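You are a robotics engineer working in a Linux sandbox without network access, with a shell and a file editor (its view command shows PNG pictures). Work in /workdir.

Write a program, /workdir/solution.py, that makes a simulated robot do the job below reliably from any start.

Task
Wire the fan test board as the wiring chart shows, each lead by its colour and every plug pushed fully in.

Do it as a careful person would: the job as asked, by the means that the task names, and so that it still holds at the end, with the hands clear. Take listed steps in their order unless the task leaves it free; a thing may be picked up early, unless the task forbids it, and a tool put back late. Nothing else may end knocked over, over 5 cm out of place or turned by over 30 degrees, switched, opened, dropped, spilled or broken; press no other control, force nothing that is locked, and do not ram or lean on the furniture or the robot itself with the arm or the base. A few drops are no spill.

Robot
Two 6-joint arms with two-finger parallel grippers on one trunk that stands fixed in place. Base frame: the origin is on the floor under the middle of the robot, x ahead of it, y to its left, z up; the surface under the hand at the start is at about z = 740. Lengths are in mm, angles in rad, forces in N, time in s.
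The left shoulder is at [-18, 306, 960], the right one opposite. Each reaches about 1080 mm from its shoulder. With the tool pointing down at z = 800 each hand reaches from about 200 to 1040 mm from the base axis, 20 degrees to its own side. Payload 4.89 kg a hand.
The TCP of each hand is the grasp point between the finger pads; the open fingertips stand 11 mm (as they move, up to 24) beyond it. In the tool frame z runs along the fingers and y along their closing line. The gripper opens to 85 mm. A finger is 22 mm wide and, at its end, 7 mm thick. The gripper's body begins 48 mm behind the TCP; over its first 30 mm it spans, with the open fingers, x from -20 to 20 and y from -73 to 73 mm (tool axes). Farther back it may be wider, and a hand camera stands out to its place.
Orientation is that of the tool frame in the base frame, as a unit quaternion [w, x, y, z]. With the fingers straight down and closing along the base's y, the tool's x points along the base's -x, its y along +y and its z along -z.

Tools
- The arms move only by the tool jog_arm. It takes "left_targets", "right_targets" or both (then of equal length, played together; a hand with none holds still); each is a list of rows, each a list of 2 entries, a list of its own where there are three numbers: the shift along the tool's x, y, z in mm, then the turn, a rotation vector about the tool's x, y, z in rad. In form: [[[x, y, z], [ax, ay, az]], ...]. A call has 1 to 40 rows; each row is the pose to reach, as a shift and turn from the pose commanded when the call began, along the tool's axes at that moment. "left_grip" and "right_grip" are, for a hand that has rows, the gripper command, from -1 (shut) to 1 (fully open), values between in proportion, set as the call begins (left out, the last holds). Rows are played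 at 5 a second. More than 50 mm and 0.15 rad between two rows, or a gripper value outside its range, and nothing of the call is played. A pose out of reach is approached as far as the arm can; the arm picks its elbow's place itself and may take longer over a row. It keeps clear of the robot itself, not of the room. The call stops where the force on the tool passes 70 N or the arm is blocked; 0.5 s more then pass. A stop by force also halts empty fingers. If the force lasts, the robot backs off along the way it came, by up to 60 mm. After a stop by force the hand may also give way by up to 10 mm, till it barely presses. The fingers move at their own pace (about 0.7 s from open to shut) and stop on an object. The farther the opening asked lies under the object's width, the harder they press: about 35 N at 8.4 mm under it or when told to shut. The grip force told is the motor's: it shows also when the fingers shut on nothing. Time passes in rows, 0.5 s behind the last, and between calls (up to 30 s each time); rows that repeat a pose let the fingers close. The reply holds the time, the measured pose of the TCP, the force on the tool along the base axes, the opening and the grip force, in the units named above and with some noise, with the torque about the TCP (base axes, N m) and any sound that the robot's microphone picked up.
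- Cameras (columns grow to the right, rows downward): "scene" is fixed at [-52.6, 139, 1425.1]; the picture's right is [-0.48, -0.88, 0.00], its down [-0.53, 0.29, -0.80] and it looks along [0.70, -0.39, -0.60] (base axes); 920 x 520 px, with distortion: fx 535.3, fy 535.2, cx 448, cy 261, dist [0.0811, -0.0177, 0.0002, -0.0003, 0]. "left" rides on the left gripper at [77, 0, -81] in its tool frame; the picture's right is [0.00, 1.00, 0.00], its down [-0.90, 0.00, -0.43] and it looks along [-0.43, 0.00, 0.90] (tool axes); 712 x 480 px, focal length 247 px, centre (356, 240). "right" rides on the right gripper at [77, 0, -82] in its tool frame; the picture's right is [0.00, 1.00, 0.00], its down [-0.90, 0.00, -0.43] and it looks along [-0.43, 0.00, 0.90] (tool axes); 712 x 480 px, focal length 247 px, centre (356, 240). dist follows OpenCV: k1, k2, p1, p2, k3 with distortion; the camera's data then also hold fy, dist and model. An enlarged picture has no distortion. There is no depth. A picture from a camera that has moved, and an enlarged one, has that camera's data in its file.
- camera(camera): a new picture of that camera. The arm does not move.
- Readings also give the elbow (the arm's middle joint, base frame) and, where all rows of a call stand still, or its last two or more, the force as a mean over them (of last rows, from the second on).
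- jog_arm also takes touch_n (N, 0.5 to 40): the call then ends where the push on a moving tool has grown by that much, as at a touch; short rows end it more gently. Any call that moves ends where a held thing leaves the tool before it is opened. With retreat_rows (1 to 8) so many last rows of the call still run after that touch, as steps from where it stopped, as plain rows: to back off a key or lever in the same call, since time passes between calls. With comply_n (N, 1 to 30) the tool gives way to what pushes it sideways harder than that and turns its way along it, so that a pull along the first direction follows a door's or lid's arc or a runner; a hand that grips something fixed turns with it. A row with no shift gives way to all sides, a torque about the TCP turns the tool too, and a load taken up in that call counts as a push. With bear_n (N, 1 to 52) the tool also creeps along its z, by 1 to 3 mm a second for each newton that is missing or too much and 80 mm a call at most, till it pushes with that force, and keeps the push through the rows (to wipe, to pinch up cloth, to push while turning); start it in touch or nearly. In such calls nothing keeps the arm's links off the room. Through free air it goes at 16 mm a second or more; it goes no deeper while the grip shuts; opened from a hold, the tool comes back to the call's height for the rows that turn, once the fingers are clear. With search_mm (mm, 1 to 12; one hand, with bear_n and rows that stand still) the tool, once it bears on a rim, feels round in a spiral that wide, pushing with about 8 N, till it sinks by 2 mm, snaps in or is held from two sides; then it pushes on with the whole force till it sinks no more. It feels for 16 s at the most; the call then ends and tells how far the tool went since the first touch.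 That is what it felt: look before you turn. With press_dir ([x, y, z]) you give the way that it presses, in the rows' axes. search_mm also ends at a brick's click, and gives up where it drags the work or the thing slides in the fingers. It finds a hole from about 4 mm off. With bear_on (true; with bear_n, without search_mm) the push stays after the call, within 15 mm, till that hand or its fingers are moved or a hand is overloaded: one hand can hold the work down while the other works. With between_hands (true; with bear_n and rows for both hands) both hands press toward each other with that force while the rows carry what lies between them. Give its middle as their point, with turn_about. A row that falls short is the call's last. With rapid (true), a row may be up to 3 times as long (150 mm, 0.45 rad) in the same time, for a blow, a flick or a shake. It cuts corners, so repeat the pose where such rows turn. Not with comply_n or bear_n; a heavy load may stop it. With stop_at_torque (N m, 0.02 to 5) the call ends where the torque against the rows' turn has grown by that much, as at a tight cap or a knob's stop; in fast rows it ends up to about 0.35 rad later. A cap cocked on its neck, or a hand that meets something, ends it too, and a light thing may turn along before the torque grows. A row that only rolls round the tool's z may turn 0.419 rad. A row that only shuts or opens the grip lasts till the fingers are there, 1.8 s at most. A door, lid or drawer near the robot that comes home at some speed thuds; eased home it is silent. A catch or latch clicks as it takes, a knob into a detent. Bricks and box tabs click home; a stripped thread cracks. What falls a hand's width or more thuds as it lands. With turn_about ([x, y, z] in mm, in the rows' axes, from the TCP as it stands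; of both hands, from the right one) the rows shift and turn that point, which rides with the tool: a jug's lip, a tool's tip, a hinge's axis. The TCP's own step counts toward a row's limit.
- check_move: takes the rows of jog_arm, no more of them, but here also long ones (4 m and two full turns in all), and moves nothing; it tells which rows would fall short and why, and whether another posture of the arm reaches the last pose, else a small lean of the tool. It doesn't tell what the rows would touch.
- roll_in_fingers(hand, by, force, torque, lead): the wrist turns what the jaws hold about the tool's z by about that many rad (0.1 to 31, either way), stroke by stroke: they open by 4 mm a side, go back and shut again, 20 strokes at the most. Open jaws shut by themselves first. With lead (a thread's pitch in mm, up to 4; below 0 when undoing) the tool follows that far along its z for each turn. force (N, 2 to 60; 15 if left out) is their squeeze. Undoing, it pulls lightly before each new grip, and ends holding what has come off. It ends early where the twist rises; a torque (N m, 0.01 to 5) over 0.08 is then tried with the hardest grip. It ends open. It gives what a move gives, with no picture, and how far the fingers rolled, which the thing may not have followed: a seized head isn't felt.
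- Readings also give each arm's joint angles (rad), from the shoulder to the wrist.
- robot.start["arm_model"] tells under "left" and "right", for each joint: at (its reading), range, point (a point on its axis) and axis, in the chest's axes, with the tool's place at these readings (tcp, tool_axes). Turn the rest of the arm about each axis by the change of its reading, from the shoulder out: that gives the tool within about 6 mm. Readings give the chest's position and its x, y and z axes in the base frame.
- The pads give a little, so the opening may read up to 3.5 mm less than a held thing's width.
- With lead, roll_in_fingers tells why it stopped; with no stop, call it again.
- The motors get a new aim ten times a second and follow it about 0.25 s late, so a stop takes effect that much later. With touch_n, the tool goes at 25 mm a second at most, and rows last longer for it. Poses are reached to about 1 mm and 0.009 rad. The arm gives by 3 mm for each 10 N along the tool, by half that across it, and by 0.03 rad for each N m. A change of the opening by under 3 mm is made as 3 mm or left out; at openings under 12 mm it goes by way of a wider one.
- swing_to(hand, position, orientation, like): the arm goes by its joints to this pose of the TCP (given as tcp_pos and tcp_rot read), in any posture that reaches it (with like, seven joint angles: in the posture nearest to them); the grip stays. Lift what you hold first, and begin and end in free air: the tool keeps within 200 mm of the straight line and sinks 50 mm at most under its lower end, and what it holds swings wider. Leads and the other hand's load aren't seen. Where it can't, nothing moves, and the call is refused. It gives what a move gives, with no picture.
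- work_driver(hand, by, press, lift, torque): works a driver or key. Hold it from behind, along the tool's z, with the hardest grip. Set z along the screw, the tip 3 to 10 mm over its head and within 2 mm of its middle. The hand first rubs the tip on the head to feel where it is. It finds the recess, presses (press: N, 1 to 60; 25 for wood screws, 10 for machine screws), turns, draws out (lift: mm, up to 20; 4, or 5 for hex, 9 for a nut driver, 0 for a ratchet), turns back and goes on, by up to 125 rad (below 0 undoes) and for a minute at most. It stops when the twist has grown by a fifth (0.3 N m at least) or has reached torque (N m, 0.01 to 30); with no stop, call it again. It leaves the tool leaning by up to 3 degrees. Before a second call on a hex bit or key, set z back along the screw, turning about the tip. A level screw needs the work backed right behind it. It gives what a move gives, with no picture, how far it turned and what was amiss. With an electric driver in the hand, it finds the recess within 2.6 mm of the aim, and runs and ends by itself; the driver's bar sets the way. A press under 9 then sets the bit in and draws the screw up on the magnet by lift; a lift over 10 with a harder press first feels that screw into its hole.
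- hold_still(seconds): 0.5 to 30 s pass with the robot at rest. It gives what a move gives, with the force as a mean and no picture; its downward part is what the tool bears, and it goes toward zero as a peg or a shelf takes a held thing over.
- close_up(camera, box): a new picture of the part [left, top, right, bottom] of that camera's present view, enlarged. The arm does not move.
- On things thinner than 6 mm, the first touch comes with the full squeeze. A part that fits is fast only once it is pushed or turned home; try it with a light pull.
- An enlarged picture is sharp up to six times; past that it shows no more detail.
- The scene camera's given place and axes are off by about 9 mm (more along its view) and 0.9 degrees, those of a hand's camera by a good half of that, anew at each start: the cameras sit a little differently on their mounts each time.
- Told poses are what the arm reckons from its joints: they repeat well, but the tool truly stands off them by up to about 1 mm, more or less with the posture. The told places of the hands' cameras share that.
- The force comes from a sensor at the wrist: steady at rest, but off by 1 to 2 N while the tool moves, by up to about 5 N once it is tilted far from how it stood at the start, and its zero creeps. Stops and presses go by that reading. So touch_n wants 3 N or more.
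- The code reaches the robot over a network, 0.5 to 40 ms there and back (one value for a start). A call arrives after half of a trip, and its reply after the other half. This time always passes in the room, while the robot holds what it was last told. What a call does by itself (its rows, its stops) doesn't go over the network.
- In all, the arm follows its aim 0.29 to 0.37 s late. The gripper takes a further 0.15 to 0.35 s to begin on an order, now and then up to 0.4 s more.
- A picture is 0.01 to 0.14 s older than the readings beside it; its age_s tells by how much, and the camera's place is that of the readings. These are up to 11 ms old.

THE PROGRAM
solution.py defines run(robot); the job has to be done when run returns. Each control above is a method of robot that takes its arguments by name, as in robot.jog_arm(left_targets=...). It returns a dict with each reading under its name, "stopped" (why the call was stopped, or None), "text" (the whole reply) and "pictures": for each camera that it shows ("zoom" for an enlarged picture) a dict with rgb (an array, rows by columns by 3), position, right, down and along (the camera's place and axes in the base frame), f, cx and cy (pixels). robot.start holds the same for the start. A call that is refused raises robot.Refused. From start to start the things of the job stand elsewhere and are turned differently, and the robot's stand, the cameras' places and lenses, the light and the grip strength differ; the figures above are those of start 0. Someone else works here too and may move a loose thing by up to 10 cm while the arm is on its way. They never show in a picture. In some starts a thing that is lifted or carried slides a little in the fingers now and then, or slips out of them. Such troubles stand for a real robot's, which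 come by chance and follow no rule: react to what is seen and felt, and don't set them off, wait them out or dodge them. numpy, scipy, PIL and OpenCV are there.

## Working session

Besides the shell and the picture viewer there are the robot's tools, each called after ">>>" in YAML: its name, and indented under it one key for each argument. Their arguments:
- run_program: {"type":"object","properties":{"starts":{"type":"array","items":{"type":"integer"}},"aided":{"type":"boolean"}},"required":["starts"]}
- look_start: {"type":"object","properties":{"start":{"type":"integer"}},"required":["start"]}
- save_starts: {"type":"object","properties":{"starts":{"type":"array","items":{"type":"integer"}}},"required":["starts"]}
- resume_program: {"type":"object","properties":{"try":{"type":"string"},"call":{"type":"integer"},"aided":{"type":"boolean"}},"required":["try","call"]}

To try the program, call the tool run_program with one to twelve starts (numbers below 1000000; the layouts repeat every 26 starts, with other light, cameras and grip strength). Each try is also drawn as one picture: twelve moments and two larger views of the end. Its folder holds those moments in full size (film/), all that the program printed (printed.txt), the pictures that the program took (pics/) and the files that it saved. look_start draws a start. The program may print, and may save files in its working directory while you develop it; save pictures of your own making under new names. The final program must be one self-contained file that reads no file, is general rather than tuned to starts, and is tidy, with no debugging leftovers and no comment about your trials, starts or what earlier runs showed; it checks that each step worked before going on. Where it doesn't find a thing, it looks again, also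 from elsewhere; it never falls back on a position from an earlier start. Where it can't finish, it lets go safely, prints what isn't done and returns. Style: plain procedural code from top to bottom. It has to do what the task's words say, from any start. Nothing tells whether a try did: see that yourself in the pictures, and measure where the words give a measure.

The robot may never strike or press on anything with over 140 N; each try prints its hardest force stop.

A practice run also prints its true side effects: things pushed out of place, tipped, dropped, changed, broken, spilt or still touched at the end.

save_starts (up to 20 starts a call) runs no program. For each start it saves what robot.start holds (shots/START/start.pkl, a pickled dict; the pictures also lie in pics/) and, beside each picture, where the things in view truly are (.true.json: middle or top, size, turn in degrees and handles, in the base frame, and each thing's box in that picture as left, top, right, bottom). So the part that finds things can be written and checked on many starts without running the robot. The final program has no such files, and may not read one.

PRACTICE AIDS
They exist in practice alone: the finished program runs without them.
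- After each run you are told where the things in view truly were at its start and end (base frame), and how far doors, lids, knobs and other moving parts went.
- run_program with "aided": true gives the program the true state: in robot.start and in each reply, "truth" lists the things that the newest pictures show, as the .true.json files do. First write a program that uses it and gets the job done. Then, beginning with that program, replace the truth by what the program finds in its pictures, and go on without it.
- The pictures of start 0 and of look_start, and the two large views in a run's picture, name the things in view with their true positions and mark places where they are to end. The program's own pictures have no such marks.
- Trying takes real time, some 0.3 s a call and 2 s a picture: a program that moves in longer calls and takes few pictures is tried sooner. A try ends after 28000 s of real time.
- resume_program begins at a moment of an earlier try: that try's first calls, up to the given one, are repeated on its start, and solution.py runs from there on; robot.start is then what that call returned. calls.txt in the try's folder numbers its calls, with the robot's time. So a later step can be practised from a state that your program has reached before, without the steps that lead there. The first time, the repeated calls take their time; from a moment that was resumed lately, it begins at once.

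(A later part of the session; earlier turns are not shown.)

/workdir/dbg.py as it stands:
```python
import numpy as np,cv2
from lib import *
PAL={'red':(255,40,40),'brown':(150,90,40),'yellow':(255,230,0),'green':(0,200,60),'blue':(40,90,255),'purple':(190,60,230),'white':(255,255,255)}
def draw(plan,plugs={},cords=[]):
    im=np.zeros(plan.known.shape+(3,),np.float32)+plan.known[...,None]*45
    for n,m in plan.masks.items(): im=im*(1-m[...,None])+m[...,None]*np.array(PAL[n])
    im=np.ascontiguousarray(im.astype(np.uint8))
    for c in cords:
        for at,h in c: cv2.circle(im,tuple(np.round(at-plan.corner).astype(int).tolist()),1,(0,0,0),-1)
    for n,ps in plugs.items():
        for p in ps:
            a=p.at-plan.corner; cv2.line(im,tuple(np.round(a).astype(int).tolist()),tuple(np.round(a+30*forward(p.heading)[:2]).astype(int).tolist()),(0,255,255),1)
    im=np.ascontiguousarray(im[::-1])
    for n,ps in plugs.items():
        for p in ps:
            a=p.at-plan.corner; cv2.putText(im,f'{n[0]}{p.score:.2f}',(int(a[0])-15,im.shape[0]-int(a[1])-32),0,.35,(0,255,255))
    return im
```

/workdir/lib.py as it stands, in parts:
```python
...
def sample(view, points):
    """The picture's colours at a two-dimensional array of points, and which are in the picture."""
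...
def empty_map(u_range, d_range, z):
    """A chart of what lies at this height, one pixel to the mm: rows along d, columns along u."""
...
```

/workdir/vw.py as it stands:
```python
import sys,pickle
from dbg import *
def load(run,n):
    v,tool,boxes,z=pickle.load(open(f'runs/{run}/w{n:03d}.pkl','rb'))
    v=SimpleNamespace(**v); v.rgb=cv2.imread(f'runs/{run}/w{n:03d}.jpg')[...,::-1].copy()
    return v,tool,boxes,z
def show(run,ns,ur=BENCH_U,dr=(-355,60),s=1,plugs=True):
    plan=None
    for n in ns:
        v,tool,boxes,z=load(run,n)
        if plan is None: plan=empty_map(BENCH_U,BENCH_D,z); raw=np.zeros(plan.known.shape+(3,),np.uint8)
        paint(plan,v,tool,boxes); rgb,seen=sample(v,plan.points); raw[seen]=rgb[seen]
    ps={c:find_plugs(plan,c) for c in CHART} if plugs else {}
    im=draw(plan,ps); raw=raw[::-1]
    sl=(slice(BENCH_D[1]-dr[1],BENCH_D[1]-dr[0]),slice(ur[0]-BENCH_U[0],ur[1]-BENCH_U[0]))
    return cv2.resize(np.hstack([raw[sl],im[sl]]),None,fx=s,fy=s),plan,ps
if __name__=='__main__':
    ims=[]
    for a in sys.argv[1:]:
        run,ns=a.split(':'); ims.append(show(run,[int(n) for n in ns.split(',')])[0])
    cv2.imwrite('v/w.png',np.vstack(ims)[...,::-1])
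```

>>> run_program:
  starts: [1,2,3,4,7,8,9,11,12,13]

```text
start 1: the program ran to its end; ended at 1148 s after 550 calls; force stops 0; side effects: none; picture: runs/016_start1/film.png
truly, at the start (base frame, mm): brown test lead middle [689.0, 360.0, 743.0]; brown test plug middle [789.0, 291.0, 746.0], turned -136.0 degrees; brown test plug middle [754.0, 258.0, 746.0], turned -136.0 degrees; blue test lead middle [498.0, 166.0, 744.0]; blue test plug middle [580.0, 76.0, 746.0], turned -145.0 degrees; blue test plug middle [539.0, 54.0, 746.0], turned -150.0 degrees; white test lead middle [902.0, 411.0, 743.0]; white test plug middle [1023.0, 414.0, 746.0], turned -100.0 degrees; white test plug middle [1014.0, 367.0, 746.0], turned -100.0 degrees; yellow test lead middle [548.0, 323.0, 743.0]; yellow test plug middle [656.0, 268.0, 746.0], turned -128.0 degrees; yellow test plug middle [626.0, 231.0, 746.0], turned -128.0 degrees; red test lead middle [763.0, 495.0, 743.0]; red test plug middle [800.0, 379.0, 746.0], turned -174.0 degrees; red test plug middle [752.0, 374.0, 746.0], turned -174.0 degrees; green test lead middle [548.0, 187.0, 743.0]
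truly, at the end (base frame, mm): brown test lead middle [743.0, 320.0, 767.0]; brown test plug middle [845.0, 261.0, 792.0], turned -135.0 degrees; brown test plug middle [806.0, 221.0, 792.0], turned -135.0 degrees; blue test lead middle [679.0, 254.0, 775.0]; blue test plug middle [781.0, 197.0, 792.0], turned 45.0 degrees; blue test plug middle [741.0, 158.0, 792.0], turned -136.0 degrees; white test lead middle [760.0, 246.0, 788.0]; white test plug middle [917.0, 333.0, 792.0], turned 45.0 degrees; white test plug middle [670.0, 86.0, 792.0], turned -137.0 degrees; yellow test lead middle [729.0, 274.0, 782.0]; yellow test plug middle [893.0, 308.0, 792.0], turned -134.0 degrees; yellow test plug middle [694.0, 110.0, 792.0], turned -136.0 degrees; red test lead middle [718.0, 284.0, 778.0]; red test plug middle [869.0, 285.0, 792.0], turned -135.0 degrees; red test plug middle [718.0, 133.0, 792.0], turned -135.0 degrees; green test lead middle [528.0, 86.0, 773.0]
All 14 plugs are seated.

start 2: the program ran to its end; ended at 1379 s after 669 calls; force stops 0; side effects: none; picture: runs/016_start2/film.png
truly, at the start (base frame, mm): brown test lead middle [741.0, -42.0, 743.0]; brown test plug middle [785.0, -154.0, 746.0], turned -170.0 degrees; brown test plug middle [738.0, -163.0, 746.0], turned -170.0 degrees; blue test lead middle [443.0, -53.0, 743.0]; blue test plug middle [512.0, -153.0, 746.0], turned -157.0 degrees; blue test plug middle [468.0, -172.0, 746.0], turned -157.0 degrees; white test lead middle [998.0, -109.0, 743.0]; white test plug middle [1019.0, -228.0, 746.0], turned 179.0 degrees; white test plug middle [971.0, -227.0, 746.0], turned 179.0 degrees; yellow test lead middle [672.0, -84.0, 743.0]; yellow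 test plug middle [692.0, -203.0, 746.0], turned 178.0 degrees; yellow test plug middle [644.0, -201.0, 746.0], turned 178.0 degrees; red test lead middle [830.0, 6.0, 743.0]; red test plug middle [906.0, -87.0, 746.0], turned -152.0 degrees; red test plug middle [864.0, -110.0, 746.0], turned -152.0 degrees; green test lead middle [586.0, -41.0, 743.0]
truly, at the end (base frame, mm): brown test lead middle [806.0, -149.0, 766.0]; brown test plug middle [832.0, -263.0, 792.0], turned 180.0 degrees; brown test plug middle [776.0, -263.0, 792.0], turned 180.0 degrees; blue test lead middle [720.0, -149.0, 766.0]; blue test plug middle [742.0, -263.0, 792.0], turned 180.0 degrees; blue test plug middle [686.0, -263.0, 792.0], turned 180.0 degrees; white test lead middle [761.0, -205.0, 789.0]; white test plug middle [933.0, -263.0, 792.0], turned -178.0 degrees; white test plug middle [584.0, -263.0, 792.0], turned 180.0 degrees; yellow test lead middle [752.0, -183.0, 779.0]; yellow test plug middle [900.0, -263.0, 792.0], turned -179.0 degrees; yellow test plug middle [618.0, -263.0, 792.0], turned 180.0 degrees; red test lead middle [754.0, -161.0, 771.0]; red test plug middle [866.0, -263.0, 792.0], turned -180.0 degrees; red test plug middle [652.0, -263.0, 792.0], turned 180.0 degrees; green test lead middle [487.0, -150.0, 771.0]
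All 14 plugs are seated.

start 3: the program ran to its end; ended at 1460 s after 898 calls; force stops 0; side effects: board green lead a on the floor; board green lead b on the floor; picture: runs/016_start3/film.png
truly, at the start (base frame, mm): brown test lead middle [781.0, -163.0, 743.0]; brown test plug middle [735.0, -276.0, 746.0], turned 148.0 degrees; brown test plug middle [697.0, -247.0, 746.0], turned 145.0 degrees; blue test lead middle [372.0, -146.0, 744.0]; blue test plug middle [460.0, -230.0, 746.0], turned -146.0 degrees; blue test plug middle [420.0, -258.0, 746.0], turned -146.0 degrees; white test lead middle [985.0, -198.0, 743.0]; white test plug middle [967.0, -318.0, 746.0], turned 160.0 degrees; white test plug middle [922.0, -301.0, 746.0], turned 160.0 degrees; yellow test lead middle [591.0, -125.0, 743.0]; yellow test plug middle [648.0, -236.0, 746.0], turned -168.0 degrees; yellow test plug middle [597.0, -241.0, 746.0], turned -159.0 degrees; red test lead middle [845.0, -115.0, 744.0]; red test plug middle [888.0, -229.0, 746.0], turned -173.0 degrees; red test plug middle [840.0, -235.0, 746.0], turned -171.0 degrees; green test lead middle [531.0, -155.0, 744.0]
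truly, at the end (base frame, mm): brown test lead middle [759.0, -249.0, 767.0]; brown test plug middle [782.0, -364.0, 792.0], turned 180.0 degrees; brown test plug middle [726.0, -364.0, 792.0], turned 180.0 degrees; blue test lead middle [668.0, -248.0, 767.0]; blue test plug middle [692.0, -364.0, 792.0], turned 180.0 degrees; blue test plug middle [636.0, -363.0, 792.0], turned 180.0 degrees; white test lead middle [709.0, -307.0, 792.0]; white test plug middle [534.0, -363.0, 792.0], turned -2.0 degrees; white test plug middle [883.0, -362.0, 792.0], turned 1.0 degrees; yellow test lead middle [690.0, -320.0, 803.0]; yellow test plug middle [849.0, -363.0, 792.0], turned -179.0 degrees; yellow test plug middle [568.0, -363.0, 792.0], turned 122.0 degrees; red test lead middle [709.0, -258.0, 773.0]; red test plug middle [816.0, -364.0, 792.0], turned -180.0 degrees; red test plug middle [602.0, -364.0, 792.0], turned 180.0 degrees; green test lead middle [654.0, 76.0, 6.0]
Not done: no plug green in MOTOR MAIN, green in CAPACITOR B.

start 4: the program ran to its end; ended at 1850 s after 1182 calls; force stops 0; side effects: board yellow lead a on the floor; board yellow lead b on the floor; picture: runs/016_start4/film.png
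truly, at the start (base frame, mm): brown test lead middle [669.0, -151.0, 743.0]; brown test plug middle [739.0, -247.0, 746.0], turned -163.0 degrees; brown test plug middle [695.0, -270.0, 746.0], turned -153.0 degrees; blue test lead middle [393.0, -183.0, 743.0]; blue test plug middle [437.0, -296.0, 746.0], turned -170.0 degrees; blue test plug middle [390.0, -304.0, 746.0], turned -170.0 degrees; white test lead middle [994.0, -112.0, 743.0]; white test plug middle [987.0, -233.0, 746.0], turned 166.0 degrees; white test plug middle [945.0, -222.0, 746.0], turned 163.0 degrees; yellow test lead middle [643.0, -127.0, 746.0]; yellow test plug middle [635.0, -249.0, 746.0], turned 163.0 degrees; yellow test plug middle [586.0, -234.0, 746.0], turned 166.0 degrees; red test lead middle [897.0, -216.0, 743.0]; red test plug middle [851.0, -329.0, 746.0], turned 147.0 degrees; red test plug middle [812.0, -302.0, 746.0], turned 146.0 degrees; green test lead middle [586.0, -207.0, 743.0]
truly, at the end (base frame, mm): brown test lead middle [751.0, -248.0, 767.0]; brown test plug middle [782.0, -362.0, 792.0], turned 180.0 degrees; brown test plug middle [726.0, -363.0, 792.0], turned 180.0 degrees; blue test lead middle [664.0, -248.0, 767.0]; blue test plug middle [692.0, -363.0, 792.0], turned 180.0 degrees; blue test plug middle [636.0, -363.0, 792.0], turned 180.0 degrees; white test lead middle [707.0, -310.0, 794.0]; white test plug middle [883.0, -362.0, 792.0], turned 2.0 degrees; white test plug middle [534.0, -363.0, 792.0], turned 0.0 degrees; yellow test lead middle [598.0, 169.0, 4.0]; yellow test plug middle [583.0, 88.0, 6.0], turned 34.0 degrees; yellow test plug middle [638.0, 28.0, 6.0], turned 8.0 degrees; red test lead middle [723.0, -260.0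, 774.0]; red test plug middle [816.0, -363.0, 792.0], turned -180.0 degrees; red test plug middle [602.0, -363.0, 792.0], turned 179.0 degrees; green test lead middle [435.0, -250.0, 771.0]
Not done: no plug yellow in SWITCH 2, yellow in MOTOR MED.

start 7: the program ran to its end; ended at 932 s after 450 calls; force stops 0; side effects: none; picture: runs/016_start7/film.png
truly, at the start (base frame, mm): brown test lead middle [806.0, -78.0, 743.0]; brown test plug middle [798.0, -199.0, 746.0], turned 165.0 degrees; brown test plug middle [751.0, -186.0, 746.0], turned 165.0 degrees; blue test lead middle [446.0, -20.0, 743.0]; blue test plug middle [497.0, -130.0, 746.0], turned -167.0 degrees; blue test plug middle [450.0, -141.0, 746.0], turned -167.0 degrees; white test lead middle [984.0, -18.0, 744.0]; white test plug middle [1029.0, -135.0, 746.0], turned -168.0 degrees; white test plug middle [988.0, -131.0, 746.0], turned -163.0 degrees; yellow test lead middle [701.0, -78.0, 743.0]; yellow test plug middle [706.0, -199.0, 746.0], turned 171.0 degrees; yellow test plug middle [658.0, -191.0, 746.0], turned 171.0 degrees; red test lead middle [927.0, -55.0, 744.0]; red test plug middle [927.0, -173.0, 746.0], turned 172.0 degrees; red test plug middle [885.0, -170.0, 746.0], turned 167.0 degrees; green test lead middle [536.0, -95.0, 743.0]
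truly, at the end (base frame, mm): brown test lead middle [805.0, -148.0, 766.0]; brown test plug middle [832.0, -262.0, 792.0], turned -180.0 degrees; brown test plug middle [776.0, -263.0, 792.0], turned -180.0 degrees; blue test lead middle [719.0, -148.0, 767.0]; blue test plug middle [742.0, -262.0, 792.0], turned 180.0 degrees; blue test plug middle [686.0, -263.0, 792.0], turned 180.0 degrees; white test lead middle [760.0, -206.0, 792.0]; white test plug middle [934.0, -263.0, 792.0], turned -180.0 degrees; white test plug middle [585.0, -262.0, 792.0], turned 178.0 degrees; yellow test lead middle [758.0, -172.0, 781.0]; yellow test plug middle [900.0, -263.0, 792.0], turned -179.0 degrees; yellow test plug middle [618.0, -263.0, 792.0], turned 180.0 degrees; red test lead middle [764.0, -160.0, 773.0]; red test plug middle [866.0, -262.0, 792.0], turned -180.0 degrees; red test plug middle [652.0, -263.0, 792.0], turned 180.0 degrees; green test lead middle [499.0, -151.0, 771.0]
All 14 plugs are seated.

start 8: the program ran to its end; ended at 873 s after 441 calls; force stops 0; side effects: none; picture: runs/016_start8/film.png
truly, at the start (base frame, mm): brown test lead middle [750.0, -88.0, 743.0]; brown test plug middle [795.0, -200.0, 746.0], turned -170.0 degrees; brown test plug middle [747.0, -208.0, 746.0], turned -170.0 degrees; blue test lead middle [491.0, -51.0, 743.0]; blue test plug middle [525.0, -167.0, 746.0], turned -175.0 degrees; blue test plug middle [477.0, -171.0, 746.0], turned -175.0 degrees; white test lead middle [930.0, 49.0, 742.0]; white test plug middle [988.0, -57.0, 746.0], turned -163.0 degrees; white test plug middle [942.0, -71.0, 746.0], turned -163.0 degrees; yellow test lead middle [650.0, -23.0, 744.0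]; yellow test plug middle [697.0, -142.0, 746.0], turned -165.0 degrees; yellow test plug middle [649.0, -136.0, 746.0], turned -166.0 degrees; red test lead middle [919.0, -95.0, 743.0]; red test plug middle [943.0, -217.0, 746.0], turned 158.0 degrees; red test plug middle [899.0, -199.0, 746.0], turned 158.0 degrees; green test lead middle [578.0, -2.0, 744.0]
truly, at the end (base frame, mm): brown test lead middle [808.0, -149.0, 767.0]; brown test plug middle [832.0, -263.0, 792.0], turned -180.0 degrees; brown test plug middle [776.0, -263.0, 792.0], turned -180.0 degrees; blue test lead middle [716.0, -148.0, 767.0]; blue test plug middle [742.0, -263.0, 792.0], turned -180.0 degrees; blue test plug middle [686.0, -263.0, 792.0], turned 180.0 degrees; white test lead middle [759.0, -206.0, 791.0]; white test plug middle [934.0, -263.0, 792.0], turned -179.0 degrees; white test plug middle [584.0, -263.0, 792.0], turned 179.0 degrees; yellow test lead middle [759.0, -172.0, 778.0]; yellow test plug middle [900.0, -263.0, 792.0], turned -179.0 degrees; yellow test plug middle [618.0, -262.0, 792.0], turned 179.0 degrees; red test lead middle [746.0, -161.0, 774.0]; red test plug middle [866.0, -263.0, 792.0], turned -180.0 degrees; red test plug middle [652.0, -263.0, 792.0], turned 179.0 degrees; green test lead middle [492.0, -151.0, 779.0]
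All 14 plugs are seated.

start 9: the program ran to its end; ended at 2600 s after 1945 calls; force stops 0; side effects: board yellow lead a on the floor; board yellow lead b on the floor; board green lead a on the floor; board green lead b on the floor; picture: runs/016_start9/film.png
truly, at the start (base frame, mm): brown test lead middle [776.0, -162.0, 743.0]; brown test plug middle [737.0, -277.0, 746.0], turned 150.0 degrees; brown test plug middle [696.0, -252.0, 746.0], turned 149.0 degrees; blue test lead middle [480.0, -209.0, 743.0]; blue test plug middle [449.0, -326.0, 746.0], turned 153.0 degrees; blue test plug middle [406.0, -305.0, 746.0], turned 153.0 degrees; white test lead middle [883.0, -215.0, 743.0]; white test plug middle [955.0, -312.0, 746.0], turned -155.0 degrees; white test plug middle [912.0, -333.0, 746.0], turned -155.0 degrees; yellow test lead middle [629.0, -119.0, 744.0]; yellow test plug middle [641.0, -241.0, 746.0], turned 172.0 degrees; yellow test plug middle [572.0, -229.0, 746.0], turned 165.0 degrees; red test lead middle [770.0, -125.0, 745.0]; red test plug middle [830.0, -231.0, 746.0], turned -163.0 degrees; red test plug middle [783.0, -246.0, 746.0], turned -163.0 degrees; green test lead middle [576.0, -210.0, 743.0]
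truly, at the end (base frame, mm): brown test lead middle [745.0, -266.0, 761.0]; brown test plug middle [726.0, -363.0, 792.0], turned 177.0 degrees; brown test plug middle [782.0, -363.0, 792.0], turned -179.0 degrees; blue test lead middle [662.0, -250.0, 764.0]; blue test plug middle [692.0, -363.0, 792.0], turned -180.0 degrees; blue test plug middle [636.0, -363.0, 792.0], turned 180.0 degrees; white test lead middle [712.0, -308.0, 784.0]; white test plug middle [884.0, -363.0, 792.0], turned -179.0 degrees; white test plug middle [534.0, -363.0, 792.0], turned 179.0 degrees; yellow test lead middle [548.0, 140.0, 3.0]; yellow test plug middle [555.0, 18.0, 6.0], turned 162.0 degrees; yellow test plug middle [470.0, 37.0, 6.0], turned 158.0 degrees; red test lead middle [717.0, -262.0, 773.0]; red test plug middle [816.0, -363.0, 792.0], turned -180.0 degrees; red test plug middle [602.0, -363.0, 792.0], turned 0.0 degrees; green test lead middle [620.0, 41.0, 4.0]
Not done: no plug yellow in SWITCH 2, yellow in MOTOR MED, green in MOTOR MAIN, green in CAPACITOR B.

start 11: the program ran to its end; ended at 1721 s after 1092 calls; force stops 0; side effects: board red lead a on the floor; board red lead b on the floor; picture: runs/016_start11/film.png
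truly, at the start (base frame, mm): brown test lead middle [871.0, -152.0, 743.0]; brown test plug middle [878.0, -272.0, 746.0], turned 172.0 degrees; brown test plug middle [831.0, -266.0, 746.0], turned 172.0 degrees; blue test lead middle [526.0, -184.0, 743.0]; blue test plug middle [565.0, -298.0, 746.0], turned -172.0 degrees; blue test plug middle [518.0, -305.0, 746.0], turned -172.0 degrees; white test lead middle [982.0, -90.0, 743.0]; white test plug middle [991.0, -210.0, 746.0], turned 173.0 degrees; white test plug middle [944.0, -204.0, 746.0], turned 173.0 degrees; yellow test lead middle [722.0, -193.0, 743.0]; yellow test plug middle [780.0, -292.0, 746.0], turned -165.0 degrees; yellow test plug middle [738.0, -318.0, 746.0], turned -165.0 degrees; red test lead middle [920.0, -190.0, 746.0]; red test plug middle [967.0, -298.0, 746.0], turned -165.0 degrees; red test plug middle [920.0, -311.0, 746.0], turned -165.0 degrees; green test lead middle [653.0, -152.0, 758.0]
truly, at the end (base frame, mm): brown test lead middle [852.0, -249.0, 767.0]; brown test plug middle [882.0, -364.0, 792.0], turned -180.0 degrees; brown test plug middle [826.0, -363.0, 792.0], turned -180.0 degrees; blue test lead middle [765.0, -249.0, 767.0]; blue test plug middle [792.0, -364.0, 792.0], turned -180.0 degrees; blue test plug middle [736.0, -364.0, 792.0], turned -180.0 degrees; white test lead middle [809.0, -306.0, 790.0]; white test plug middle [984.0, -364.0, 792.0], turned -179.0 degrees; white test plug middle [634.0, -364.0, 792.0], turned 179.0 degrees; yellow test lead middle [809.0, -273.0, 778.0]; yellow test plug middle [950.0, -364.0, 792.0], turned -179.0 degrees; yellow test plug middle [668.0, -364.0, 792.0], turned 180.0 degrees; red test lead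 middle [839.0, -16.0, 5.0]; red test plug middle [727.0, -120.0, 6.0], turned 123.0 degrees; green test lead middle [536.0, -252.0, 775.0]; green test plug middle [476.0, -364.0, 792.0], turned 0.0 degrees
Not done: no plug red in SWITCH 3, red in MOTOR HIGH.

start 12: the program ran to its end; ended at 1897 s after 1257 calls; force stops 0; side effects: none; picture: runs/016_start12/film.png
truly, at the start (base frame, mm): brown test lead middle [776.0, -211.0, 743.0]; brown test plug middle [733.0, -336.0, 746.0], turned 157.0 degrees; brown test plug middle [701.0, -289.0, 746.0], turned 157.0 degrees; blue test lead middle [378.0, -198.0, 743.0]; blue test plug middle [429.0, -308.0, 746.0], turned -167.0 degrees; blue test plug middle [382.0, -319.0, 746.0], turned -167.0 degrees; white test lead middle [991.0, -321.0, 743.0]; white test plug middle [987.0, -442.0, 746.0], turned 166.0 degrees; white test plug middle [940.0, -431.0, 746.0], turned 166.0 degrees; yellow test lead middle [606.0, -205.0, 743.0]; yellow test plug middle [649.0, -325.0, 746.0], turned -170.0 degrees; yellow test plug middle [607.0, -316.0, 746.0], turned -164.0 degrees; red test lead middle [849.0, -220.0, 756.0]; red test plug middle [877.0, -337.0, 746.0], turned -43.0 degrees; red test plug middle [827.0, -333.0, 746.0], turned -93.0 degrees; green test lead middle [530.0, -240.0, 758.0]
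truly, at the end (base frame, mm): brown test lead middle [756.0, -298.0, 766.0]; brown test plug middle [782.0, -413.0, 792.0], turned -180.0 degrees; brown test plug middle [726.0, -412.0, 792.0], turned -180.0 degrees; blue test lead middle [666.0, -298.0, 768.0]; blue test plug middle [692.0, -413.0, 792.0], turned -180.0 degrees; blue test plug middle [636.0, -413.0, 792.0], turned 180.0 degrees; white test lead middle [709.0, -366.0, 795.0]; white test plug middle [884.0, -413.0, 792.0], turned 1.0 degrees; white test plug middle [535.0, -413.0, 792.0], turned -2.0 degrees; yellow test lead middle [709.0, -322.0, 780.0]; yellow test plug middle [850.0, -413.0, 792.0], turned -179.0 degrees; yellow test plug middle [568.0, -413.0, 792.0], turned 180.0 degrees; red test lead middle [708.0, -308.0, 773.0]; red test plug middle [816.0, -413.0, 792.0], turned -180.0 degrees; red test plug middle [602.0, -413.0, 792.0], turned 179.0 degrees; green test lead middle [435.0, -302.0, 768.0]
Not done: no plug brown in SWITCH IN, brown in SUPPLY L, blue in SUPPLY N, blue in MOTOR COM, white in SWITCH 1, yellow in SWITCH 2, yellow in MOTOR MED, red in SWITCH 3, red in MOTOR HIGH, green in MOTOR MAIN, green in CAPACITOR B, purple in MOTOR AUX, purple in CAPACITOR A.

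start 13: the program ran to its end; ended at 923 s after 438 calls; force stops 0; side effects: none; picture: runs/016_start13/film.png
truly, at the start (base frame, mm): brown test lead middle [847.0, -43.0, 743.0]; brown test plug middle [810.0, -162.0, 746.0], turned 154.0 degrees; brown test plug middle [774.0, -132.0, 746.0], turned 157.0 degrees; blue test lead middle [422.0, -57.0, 743.0]; blue test plug middle [495.0, -153.0, 746.0], turned -155.0 degrees; blue test plug middle [451.0, -174.0, 746.0], turned -155.0 degrees; white test lead middle [970.0, -166.0, 743.0]; white test plug middle [1055.0, -249.0, 746.0], turned -143.0 degrees; white test plug middle [1017.0, -278.0, 746.0], turned -143.0 degrees; yellow test lead middle [717.0, -66.0, 743.0]; yellow test plug middle [696.0, -185.0, 746.0], turned 159.0 degrees; yellow test plug middle [652.0, -167.0, 746.0], turned 159.0 degrees; red test lead middle [865.0, -42.0, 746.0]; red test plug middle [905.0, -151.0, 746.0], turned -177.0 degrees; red test plug middle [866.0, -167.0, 746.0], turned -171.0 degrees; green test lead middle [537.0, -74.0, 743.0]
truly, at the end (base frame, mm): brown test lead middle [803.0, -149.0, 766.0]; brown test plug middle [832.0, -263.0, 792.0], turned 180.0 degrees; brown test plug middle [776.0, -264.0, 792.0], turned -180.0 degrees; blue test lead middle [721.0, -149.0, 767.0]; blue test plug middle [742.0, -264.0, 792.0], turned 180.0 degrees; blue test plug middle [686.0, -264.0, 792.0], turned 180.0 degrees; white test lead middle [759.0, -208.0, 793.0]; white test plug middle [934.0, -264.0, 792.0], turned 177.0 degrees; white test plug middle [584.0, -263.0, 792.0], turned -2.0 degrees; yellow test lead middle [758.0, -175.0, 779.0]; yellow test plug middle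 [900.0, -264.0, 792.0], turned -180.0 degrees; yellow test plug middle [618.0, -263.0, 792.0], turned 179.0 degrees; red test lead middle [758.0, -159.0, 772.0]; red test plug middle [866.0, -264.0, 792.0], turned -180.0 degrees; red test plug middle [652.0, -263.0, 792.0], turned 180.0 degrees; green test lead middle [488.0, -150.0, 770.0]
All 14 plugs are seated.
```

```bash
cd /workdir; for s in 3 4 9 11; do echo == $s; grep -E "LAY|lay l|landed|SEAT |FAILED" runs/016_start$s/log.txt | sed "s/'//g; s/ s0\.[0-9]*//g; s/  */ /g" | awk '/LAY|SEAT /{printf "\n"} {printf "%s |", $0}' | cut -c1-200 | head -24; done
```

```text
== 3

 27.2 SEAT brown [(147 -101 h-30), (185 -129 h-35)] |
 65.5 SEAT brown [(205 -113 h-48)] |
 104.0 LAY yellow [(287 -137 h21), (237 -142 h10)] | 109.2 lay l195 share 0.00 to [282.0, -254.0] h-9 cost 0.97 | 139.5 landed [(244 -254 h-4), (295 -276 h5)] |
 139.5 LAY green [(363 -175 h-9), (328 -184 h-9)] | 144.2 lay l145 share 0.00 to [338.0, -243.0] h10 cost 1.61 | 169.0 landed [(333 -237 h4), (358 -242 h0)] |
 169.0 SEAT blue [(426 -146 h31), (465 -119 h34)] |
 212.9 SEAT blue [(445 -108 h-64)] |
 254.1 SEAT purple [(598 -32 h-20), (554 -14 h-20)] |
 298.3 SEAT purple [(597 -31 h-30)] |
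 355.7 SEAT green [] |
 355.7 LAY green [] | 358.5 landed [(344 -234 h5)] |
 373.4 SEAT green [] |
 373.4 LAY green [] | 376.1 landed [(344 -234 h5)] |
 391.2 SEAT green [] |
 391.2 LAY green [] | 394.0 landed [(344 -234 h5)] |
 409.6 SEAT green [] |
 409.6 LAY green [] | 412.3 landed [(344 -234 h5)] |
 427.3 SEAT green [] |
 427.3 LAY green [] | 430.0 landed [(344 -234 h5)] |
 444.9 SEAT green [] |
 444.9 LAY green [] | 447.7 landed [(343 -234 h5)] |
 462.4 SEAT green [] |
 462.4 LAY green [] | 465.1 landed [(344 -234 h5)] |
 479.5 SEAT green [] |
== 4

 26.6 LAY red [(71 -75 h-32), (31 -47 h-30)] | 33.3 lay l205 share 0.00 to [43.0, -231.0] h2 cost 2.64 | 72.4 landed [(70 -248 h4), (22 -233 h2)] |
 72.4 SEAT brown [(146 -130 h17), (191 -106 h27)] |
 108.1 SEAT brown [(208 -74 h-35)] |
 142.8 LAY yellow [(298 -143 h-13), (246 -127 h-23)] | 148.0 lay l195 share 0.00 to [246.0, -260.0] h-21 cost 1.20 | 186.7 landed [(174 -267 h-14), (259 -277 h-20)] |
 186.7 LAY green [(304 -101 h-7), (246 -124 h-5)] | 191.7 lay l195 share 0.00 to [337.0, -267.0] h42 cost 1.67 | 225.8 landed [(325 -282 h37), (371 -239 h34)] |
 225.8 SEAT blue [(448 -80 h9), (496 -72 h9)] |
 267.0 SEAT blue [(453 -78 h-61)] |
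 307.1 SEAT purple [(602 -8 h-20), (647 -25 h-20)] |
 350.0 SEAT purple [(643 -25 h-39)] |
 393.8 SEAT green [(325 -282 h38), (371 -239 h34)] |
 433.5 SEAT green [(308 -305 h60)] |
 433.5 LAY green [(308 -305 h60)] | 437.4 lay l65 share 1.00 to [320.0, -230.0] h90 cost 0.95 | 472.5 landed [(329 -259 h99)] |
 472.5 SEAT green [(329 -259 h99)] |
 514.1 SEAT red [(70 -248 h4), (22 -233 h2)] |
 554.6 SEAT red [(30 -210 h95)] |
 612.5 SEAT yellow [] |
 612.5 LAY yellow [] | 614.6 landed [] |
 649.9 SEAT yellow [] |
 649.9 LAY yellow [] | 652.1 landed [] |
 686.8 SEAT yellow [] |
 686.8 LAY yellow [] | 689.0 landed [] |
 723.7 SEAT yellow [] |
 723.7 LAY yellow [] | 725.9 landed [] |
== 9

 26.4 LAY red [(54 -146 h18), (102 -131 h15)] | 32.6 lay l195 share 0.00 to [158.0, -254.0] h53 cost 2.49 | 68.1 landed [(159 -266 h49), (192 -237 h54)] |
 84.2 SEAT brown [(212 -176 h0)] |
 84.2 LAY brown [(212 -176 h0)] | 86.9 lay l155 share 0.00 to [107.0, -231.0] h-76 cost 2.67 | 120.7 landed [] |
 143.7 SEAT brown [] |
 143.7 LAY brown [] | 148.3 lay l192 share 1.00 to [160.0, -210.0] h0 cost 5.09 | 208.2 landed [(231 -217 h-10)] |
 225.8 SEAT brown [(231 -217 h-11)] |
 225.8 LAY brown [(231 -217 h-11)] | 228.6 lay l75 share 1.00 to [160.0, -230.0] h-29 cost 2.11 | 267.0 landed [] |
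 272.1 SEAT brown [(174 -242 h-42), (77 -300 h47)] |
 322.6 SEAT brown [(159 -176 h176)] |
 331.7 SEAT brown [(159 -178 h176)] |
 341.1 LAY brown [(159 -178 h176)] | 346.1 lay l25 share 1.00 to [100.0, -130.0] h-180 cost 0.35 | 365.3 landed [] |
 369.8 SEAT brown [(164 -136 h-10)] |
 385.8 SEAT brown [(154 -188 h173)] |
 385.8 LAY brown [(154 -188 h173)] | 389.7 lay l35 share 1.00 to [100.0, -90.0] h29 cost 0.47 | 425.5 landed [(144 -179 h171)] |
 425.5 LAY yellow [(312 -148 h-14), (246 -135 h0)] | 430.8 lay l195 share 0.00 to [268.0, -259.0] h-21 cost 1.30 | 471.4 landed [(191 -263 h-14), (280 -268 h-24)] |
 471.4 LAY green [(325 -88 h-9), (275 -94 h-7)] | 476.1 lay l205 share 0.00 to [312.0, -205.0] h-6 cost 2.59 | 512.3 landed [] |
 512.3 SEAT blue [(479 -71 h-25), (435 -51 h-26)] |
 553.4 SEAT blue [(460 -70 h-61)] |
 594.1 SEAT purple [(540 -135 h-23), (584 -154 h-23)] |
 632.9 SEAT purple [(585 -147 h-63)] |
 708.6 SEAT green [] |
 708.6 LAY green [] | 711.1 landed [] |
 746.2 SEAT green [] |
== 11

 27.3 LAY red [(18 -79 h15), (64 -66 h15)] | 34.1 lay l215 share 1.00 to [200.0, -270.0] h0 cost 3.14 | 110.4 landed [] |
 110.4 SEAT brown [(106 -105 h-7), (153 -112 h-9)] |
 145.5 SEAT brown [(86 -83 h31)] |
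 180.8 LAY yellow [(246 -59 h14), (205 -85 h13)] | 185.9 lay l195 share 0.00 to [238.0, -252.0] h3 cost 1.57 | 220.8 landed [(190 -280 h4), (260 -251 h0)] |
 220.8 LAY green [(351 -103 h-9), (388 -127 h-24)] | 226.0 lay l45 share 1.00 to [360.0, -250.0] h0 cost 2.35 | 259.0 landed [(366 -245 h9), (383 -226 h0)] |
 259.0 SEAT blue [(420 -78 h7), (467 -72 h7)] |
 299.8 SEAT blue [(444 -71 h-57)] |
 341.1 SEAT purple [(514 -119 h0), (562 -120 h0)] |
 377.3 SEAT purple [(565 -109 h-47)] |
 414.1 SEAT green [(365 -245 h9), (382 -226 h0)] |
 414.1 LAY green [(365 -245 h9), (382 -226 h0)] | 418.5 lay l75 share 1.00 to [520.0, -230.0] h29 cost 6.99 | 459.7 landed [(555 -220 h34), (568 -195 h0)] |
 459.7 LAY green [(555 -220 h34), (568 -195 h0)] | 464.4 lay l125 share 0.00 to [573.0, -230.0] h14 cost 1.88 | 487.9 landed [(569 -265 h44)] |
 492.6 SEAT green [(570 -240 h24), (568 -266 h47)] |
 492.6 LAY green [(570 -240 h24), (568 -266 h47)] | 495.3 lay l75 share 1.00 to [500.0, -230.0] h29 cost 2.45 | 532.7 landed [(487 -244 h45), (589 -206 h5)] |
 532.7 SEAT green [(487 -244 h45), (589 -206 h5)] |
 573.8 SEAT green [(595 -197 h-86)] |
 622.9 LAY white [(-8 -168 h-4), (40 -173 h-4)] | 629.0 lay l145 share 0.00 to [42.0, -246.0] h43 cost 3.46 | 659.9 landed [(36 -257 h32), (78 -239 h31)] |
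 702.0 SEAT red [] |
 702.0 LAY red [] | 704.2 landed [] |
 745.7 SEAT red [] |
 745.7 LAY red [] | 748.0 landed [] |
 789.4 SEAT red [] |
 789.4 LAY red [] | 791.7 landed [] |
```

```bash
cd /workdir; python lg.py 016_start3 139 376 | cut -c1-200; grep -E "survey|closer" runs/016_start3/log.txt | sed -n 7,24p | tr -s ' ' | tr '\n' ';'; echo; python lg.py 016_start4 142 615 | cut -c1-170;  grep -E "survey" runs/016_start4/log.txt | head -16| tr -s ' ' | tr '\n' ';'
```

```text
 139.5 landed [(244 -254 h-4 s0.88), (295 -276 h5 s0.84)]
 139.5 LAY green [(363 -175 h-9 s0.96), (328 -184 h-9 s0.96)] c70 w11 | lay l145 share 0.00 to [338.0, -243.0] h10 cost 1.61 | landed [(333 -237 h4 s0.94), (358 -242 h0 s0.94)]
 169.0 SEAT blue n2 c87 w14 | r (425 -147 h34 s0.97) SUPPLY N cost 0.00 | ok h 3 9.0/5 10.8/10 13.8/13 16.0/18
 212.9 SEAT blue n1 c109 w17 | r (445 -108 h-64 s0.98) MOTOR COM cost 0.00 | ok h 4 6.1/4 8.4/9 12.6/8
 254.1 SEAT purple n2 c129 w20 | r (553 -15 h-20 s0.94) MOTOR AUX tilt 0.50 cost 1.27 | ok h 5 7.9/6 10.1/11 14.0/11
 298.3 SEAT purple n1 c149 w23 | r (597 -31 h-29 s0.94) CAPACITOR A tilt 0.50 cost 1.31 | ok h 6 7.0/7 8.9/14 12.6/14
 355.7 ROW w 30 [None, None]
 355.7 SEAT green n0 c169 w26
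 355.7 LAY green [] c169 w26 | landed [(344 -234 h5 s0.74)]
 373.4 ROW w 36 [None, None]
 373.4 SEAT green n0 c185 w32
 373.4 LAY green [] c185 w32
 139.5 survey c70 w11; 144.2 closer [345.0, -259.0] w 12; 169.0 survey c87 w14; 174.1 closer [439.0, -167.0] w 15; 212.9 survey c109 w17; 217.8 closer [422.0, -118.0] w 18; 254.1 survey c129 w20; 261.0 closer [545.0, -38.0] w 21; 298.3 survey c149 w23; 304.2 closer [584.0, -52.0] w 24; 340.8 survey c169 w26; 344.6 closer [347.0, -262.0] w 27; 348.0 closer [384.0, -90.0] w 28; 351.8 closer [508.0, -90.0] w 29; 358.5 survey c185 w32; 362.4 closer [347.0, -262.0] w 33; 365.8 closer [384.0, -90.0] w 34; 369.6 closer [508.0, -90.0] w 35;
 142.8 LAY yellow [(298 -143 h-13 s0.93), (246 -127 h-23 s0.91)] c71 w11 | lay l195 share 0.00 to [246.0, -260.0] h-21 cost 1.20 | landed [(174 -267 h-14 s0.95), (259 -27
 186.7 LAY green [(304 -101 h-7 s0.96), (246 -124 h-5 s0.94)] c87 w14 | lay l195 share 0.00 to [337.0, -267.0] h42 cost 1.67 | landed [(325 -282 h37 s0.95), (371 -239 h34
 225.8 SEAT blue n2 c105 w17 | r (447 -81 h9 s0.96) SUPPLY N cost 0.00 | ok h 3 7.2/3 9.6/10 13.5/10
 267.0 SEAT blue n1 c126 w20 | r (452 -78 h-61 s0.98) MOTOR COM cost 0.00 | ok h 4 9.5/9 11.6/15 15.5/17
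 307.1 SEAT purple n2 c146 w23 | r (601 -7 h-20 s0.93) MOTOR AUX tilt 0.50 cost 1.92 | ok h 5 8.2/9 12.0/10
 350.0 SEAT purple n1 c165 w26 | r (642 -25 h-39 s0.96) CAPACITOR A tilt 0.50 cost 1.47 | ok h 6 10.3/8 13.9/9 15.5/20
 393.8 SEAT green n2 c185 w29 | r (371 -238 h34 s0.97) CAPACITOR B roll -0.15 cost 0.35 | ok h 7 9.0/9 10.8/17 15.1/19
 433.5 SEAT green n1 c205 w32
 433.5 LAY green [(308 -305 h60 s0.78)] c205 w32 | lay l65 share 1.00 to [320.0, -230.0] h90 cost 0.95
 449.0 mv r ok opening: 0 at [389.8, -313.2, 24.4] to F [-0.7, 0.3, 0.2] op 1.9 | landed [(329 -259 h99 s0.96)]
 472.5 SEAT green n1 c220 w35 | r (328 -259 h99 s0.96) MOTOR MAIN cost 0.00 | ok h 8 11.0/8 14.0/12 16.7/17
 514.1 SEAT red n2 c241 w38 | r (70 -249 h4 s0.97) MOTOR HIGH cost 0.00 | ok h 9 7.3/4 9.0/11 13.2/10
 554.6 SEAT red n1 c262 w41 | r (29 -211 h95 s0.97) SWITCH 3 cost 0.02 | ok h 10 10.3/8 11.7/14 15.6/14
 612.5 ROW w 50 [None, None]
 612.5 SEAT yellow n0 c282 w44
 612.5 LAY yellow [] c282 w44 | landed []
 26.6 survey c13 w2; 72.4 survey c29 w5; 108.1 survey c50 w8; 142.8 survey c71 w11; 186.7 survey c87 w14; 225.8 survey c105 w17; 267.0 survey c126 w20; 307.1 survey c146 w23; 350.0 survey c165 w26; 393.8 survey c185 w29; 433.5 survey c205 w32; 472.5 survey c220 w35; 514.1 survey c241 w38; 554.6 survey c262 w41; 594.5 survey c282 w44; 614.6 survey c304 w52;
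```

```bash
cd /workdir; cat > raw.py <<'EOF'
from vw import *
# raw.py cols scale u0 u1 d0 d1 RUN:n,m ...
cols=int(sys.argv[1]); s=float(sys.argv[2]); u0,u1,d0,d1=map(int,sys.argv[3:7]); ims=[]
for a in sys.argv[7:]:
    run,ns=a.split(':'); plan=empty_map((u0,u1),(d0,d1),6); raw=np.zeros(plan.known.shape+(3,),np.uint8)
    for n in ns.split(','):
        v,tool,boxes,z=load(run,int(n)); rgb,seen=sample(v,plan.points); raw[seen]=rgb[seen]
    raw=cv2.resize(np.ascontiguousarray(raw[::-1]),None,fx=s,fy=s,interpolation=cv2.INTER_AREA)
    cv2.putText(raw,a[4:],(4,14),0,.45,(255,0,255),1); ims.append(np.pad(raw,((1,1),(1,1),(0,0))))
while len(ims)%cols: ims.append(ims[0]*0)
cv2.imwrite('v/w.png',np.vstack([np.hstack(ims[i:i+cols]) for i in range(0,len(ims),cols)])[...,::-1])
EOF
python raw.py 3 0.75 -60 620 -430 0 016_start3:13,14 016_start3:22,23 016_start3:25,26 016_start4:16,17 016_start4:34,35 016_start4:40,41 016_start4:43,44 016_start11:1,2 016_start11:4,5
```

```text
(no output)
```

View /workdir/v/w.png

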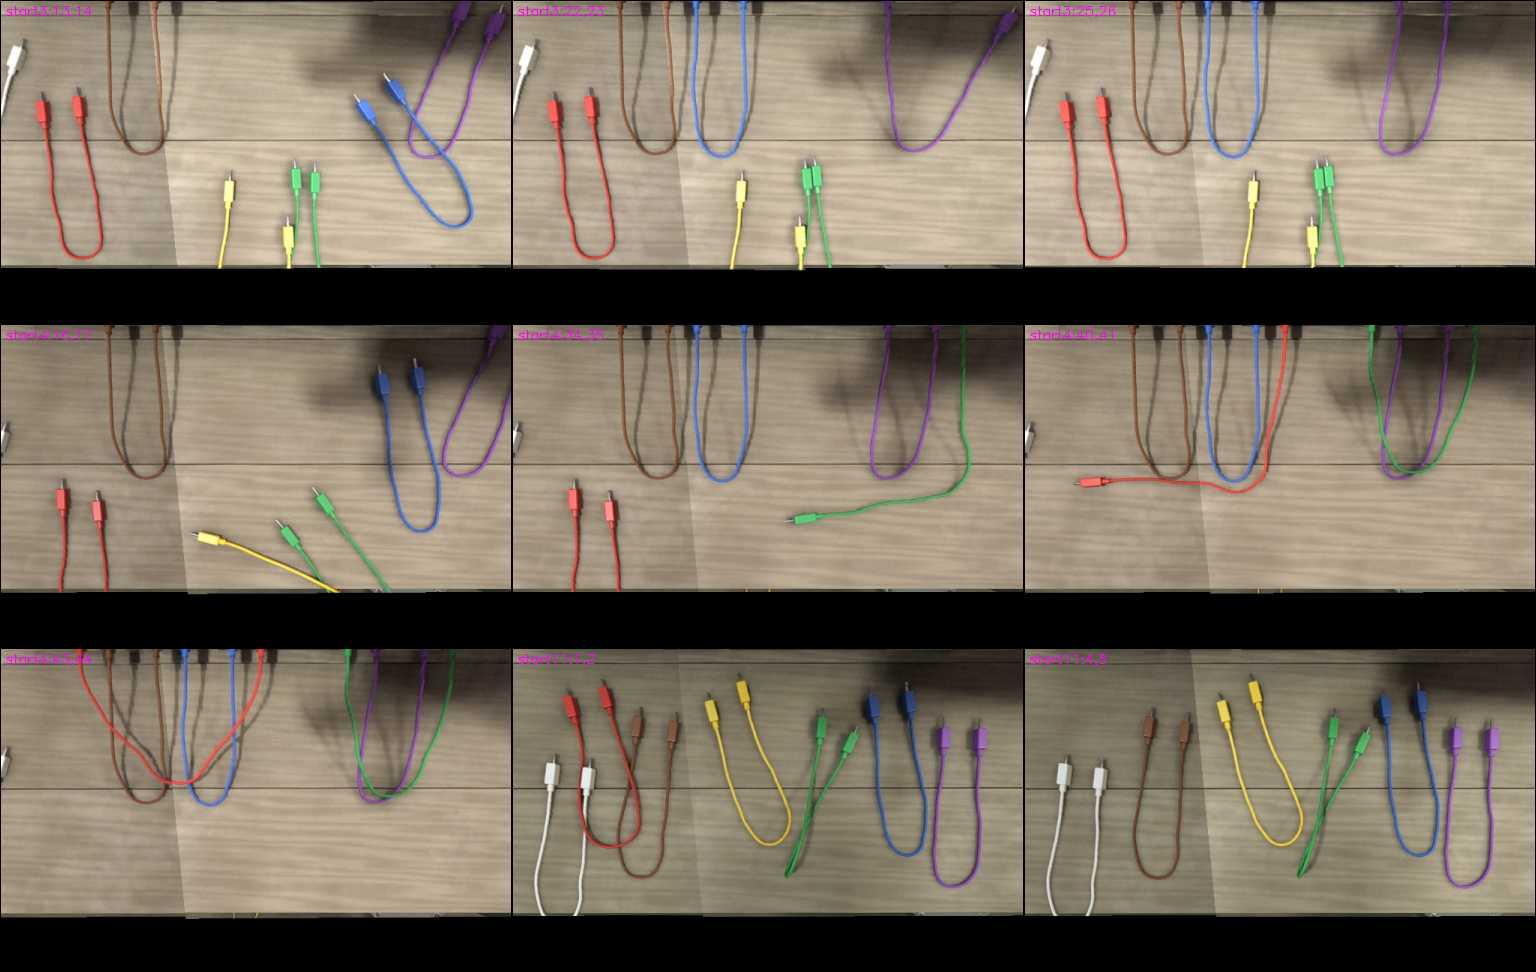

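```bash
cd /workdir; for s in 1 2 7 8 13 12; do grep ROW runs/016_start$s/log.txt | tail -3| cut -c1-150; done; python lg.py 016_start12 | sed -n 1,60p | cut -c1-150 | tail -32
```

```text
1142.6 ROW w 81 [-1.1, -0.5, -0.1, -0.7, -0.5, -0.2, 0.6, -0.5, 0.3, 0.0, -1.2, -1.0, -0.8, -0.3]
1178.2 ROW w 81 [0.0, -0.0, -0.0, -0.1, -0.5, -0.7, -0.6, -0.2, -0.0, None, -1.9, -0.9, 0.8, -1.2]
1375.5 ROW w 104 [0.6, -0.1, 0.0, -0.0, -0.4, -0.7, -0.8, -0.7, -0.0, -0.3, -1.5, -1.0, 0.6, -1.3]
 928.5 ROW w 68 [-1.1, -0.7, 0.6, 0.3, -1.3, 0.0, -0.5, -0.3, -0.2, 1.4, -0.6, -0.8, -0.2, -1.0]
 358.0 ROW w 30 [None, None]
 869.3 ROW w 67 [0.8, 0.6, 0.1, -0.1, -0.4, -0.8, -0.2, -0.4, 1.6, -0.2, -0.3, -0.9, -0.4, -1.0]
 919.3 ROW w 65 [-0.1, 0.1, 0.0, 0.4, -0.3, -1.1, -0.5, 0.2, 1.0, 0.0, -1.2, -0.0, -0.7, -1.1]
1225.3 ROW w 123 [-2.4, 0.1, -0.6, 0.1, 0.6, -1.0, -0.3, -0.3, 0.2, 0.3, None, None, None, None]
1890.3 ROW w 195 [None, None, None, None, None, 9.9, 10.4, 9.4, 9.5, 1.2, 4.0, None, None, 3.7]
 375.1 SEAT purple n2 c246 w40
 381.9 unconfirmed 0 None
 381.9 LAY purple [(633 -33 h24 s0.96), (595 -61 h25 s0.90)] c246 w40
 385.8 unconfirmed 1679 None left hand would fall short: row 1, 2, 3, 4, 5, 6, 7, 8, 9, 10, 11, 12, 13, 14 (row 1: the arm would meet the other arm; s
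 393.7 SEAT purple n2 c268 w44
 400.3 unconfirmed 0 None
 400.3 LAY purple [(633 -33 h26 s0.95), (595 -61 h25 s0.90)] c268 w44
 404.1 unconfirmed 1679 None left hand would fall short: row 1, 2, 3, 4, 5, 6, 7, 8, 9, 10, 11, 12, 13, 14, 15, 16, 17, 18, 19, 20, 21, 22, 23 (row 1:
 411.6 SEAT purple n2 c290 w48
 417.9 unconfirmed 0 None
 417.9 LAY purple [(633 -33 h24 s0.95), (595 -62 h25 s0.90)] c290 w48
 421.5 unconfirmed 1680 None left hand would fall short: row 2, 3, 4, 5, 6, 7, 8, 9, 10, 11, 12, 13, 14, 15, 16 (row 2: the arm would meet the other a
 428.9 SEAT purple n2 c312 w52
 435.6 unconfirmed 0 None
 435.6 LAY purple [(633 -33 h26 s0.96), (595 -61 h25 s0.90)] c312 w52
 439.2 unconfirmed 1680 None left hand would fall short: row 1, 2, 3, 4, 5, 6, 7, 8, 9, 10, 11, 12, 13, 14 (row 1: the arm would meet the other arm; s
 446.7 SEAT purple n2 c334 w56
 453.3 unconfirmed 0 None
 453.3 LAY purple [(633 -33 h24 s0.95), (595 -62 h25 s0.91)] c334 w56
 457.2 unconfirmed 1873 None left hand would fall short: row 3, 4, 5, 6, 7, 8, 9, 10, 11, 12, 13, 14, 15, 16, 17 (row 3: the arm would meet the other 
 464.9 SEAT green n2 c356 w60
 473.9 SEAT green n2 c363 w63
 482.8 LAY green [(404 -236 h-6 s0.71), (393 -296 h0 s0.65)] c370 w66 | lay l55 share 1.00 to [480.0, -230.0] h0 cost 1.78 | landed [(480 -230 h9 s0.7
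 525.0 SEAT green n2 c386 w69 | l (475 -274 h4 s0.74) MOTOR MAIN cost 0.00
 540.5 FAILED MOTOR MAIN
 543.8 SEAT green n2 c403 w73
 543.8 LAY green [(461 -221 h15 s0.78), (482 -230 h4 s0.76)] c403 w73 | lay l75 share 1.00 to [400.0, -230.0] h29 cost 2.34 | landed [(416 -234 h31 s0
 590.1 SEAT green n2 c421 w76 | l (434 -291 h27 s0.71) CAPACITOR B cost 0.00
 606.8 FAILED CAPACITOR B
 614.8 SEAT green n2 c438 w80 | l (424 -272 h22 s0.72) CAPACITOR B cost 0.00
 631.4 FAILED CAPACITOR B
 634.7 LAY green [(419 -234 h22 s0.88), (395 -233 h37 s0.86)] c455 w84 | lay l65 share 1.00 to [480.0, -230.0] h0 cost 2.05 | landed [(490 -243 h0 s0.
```

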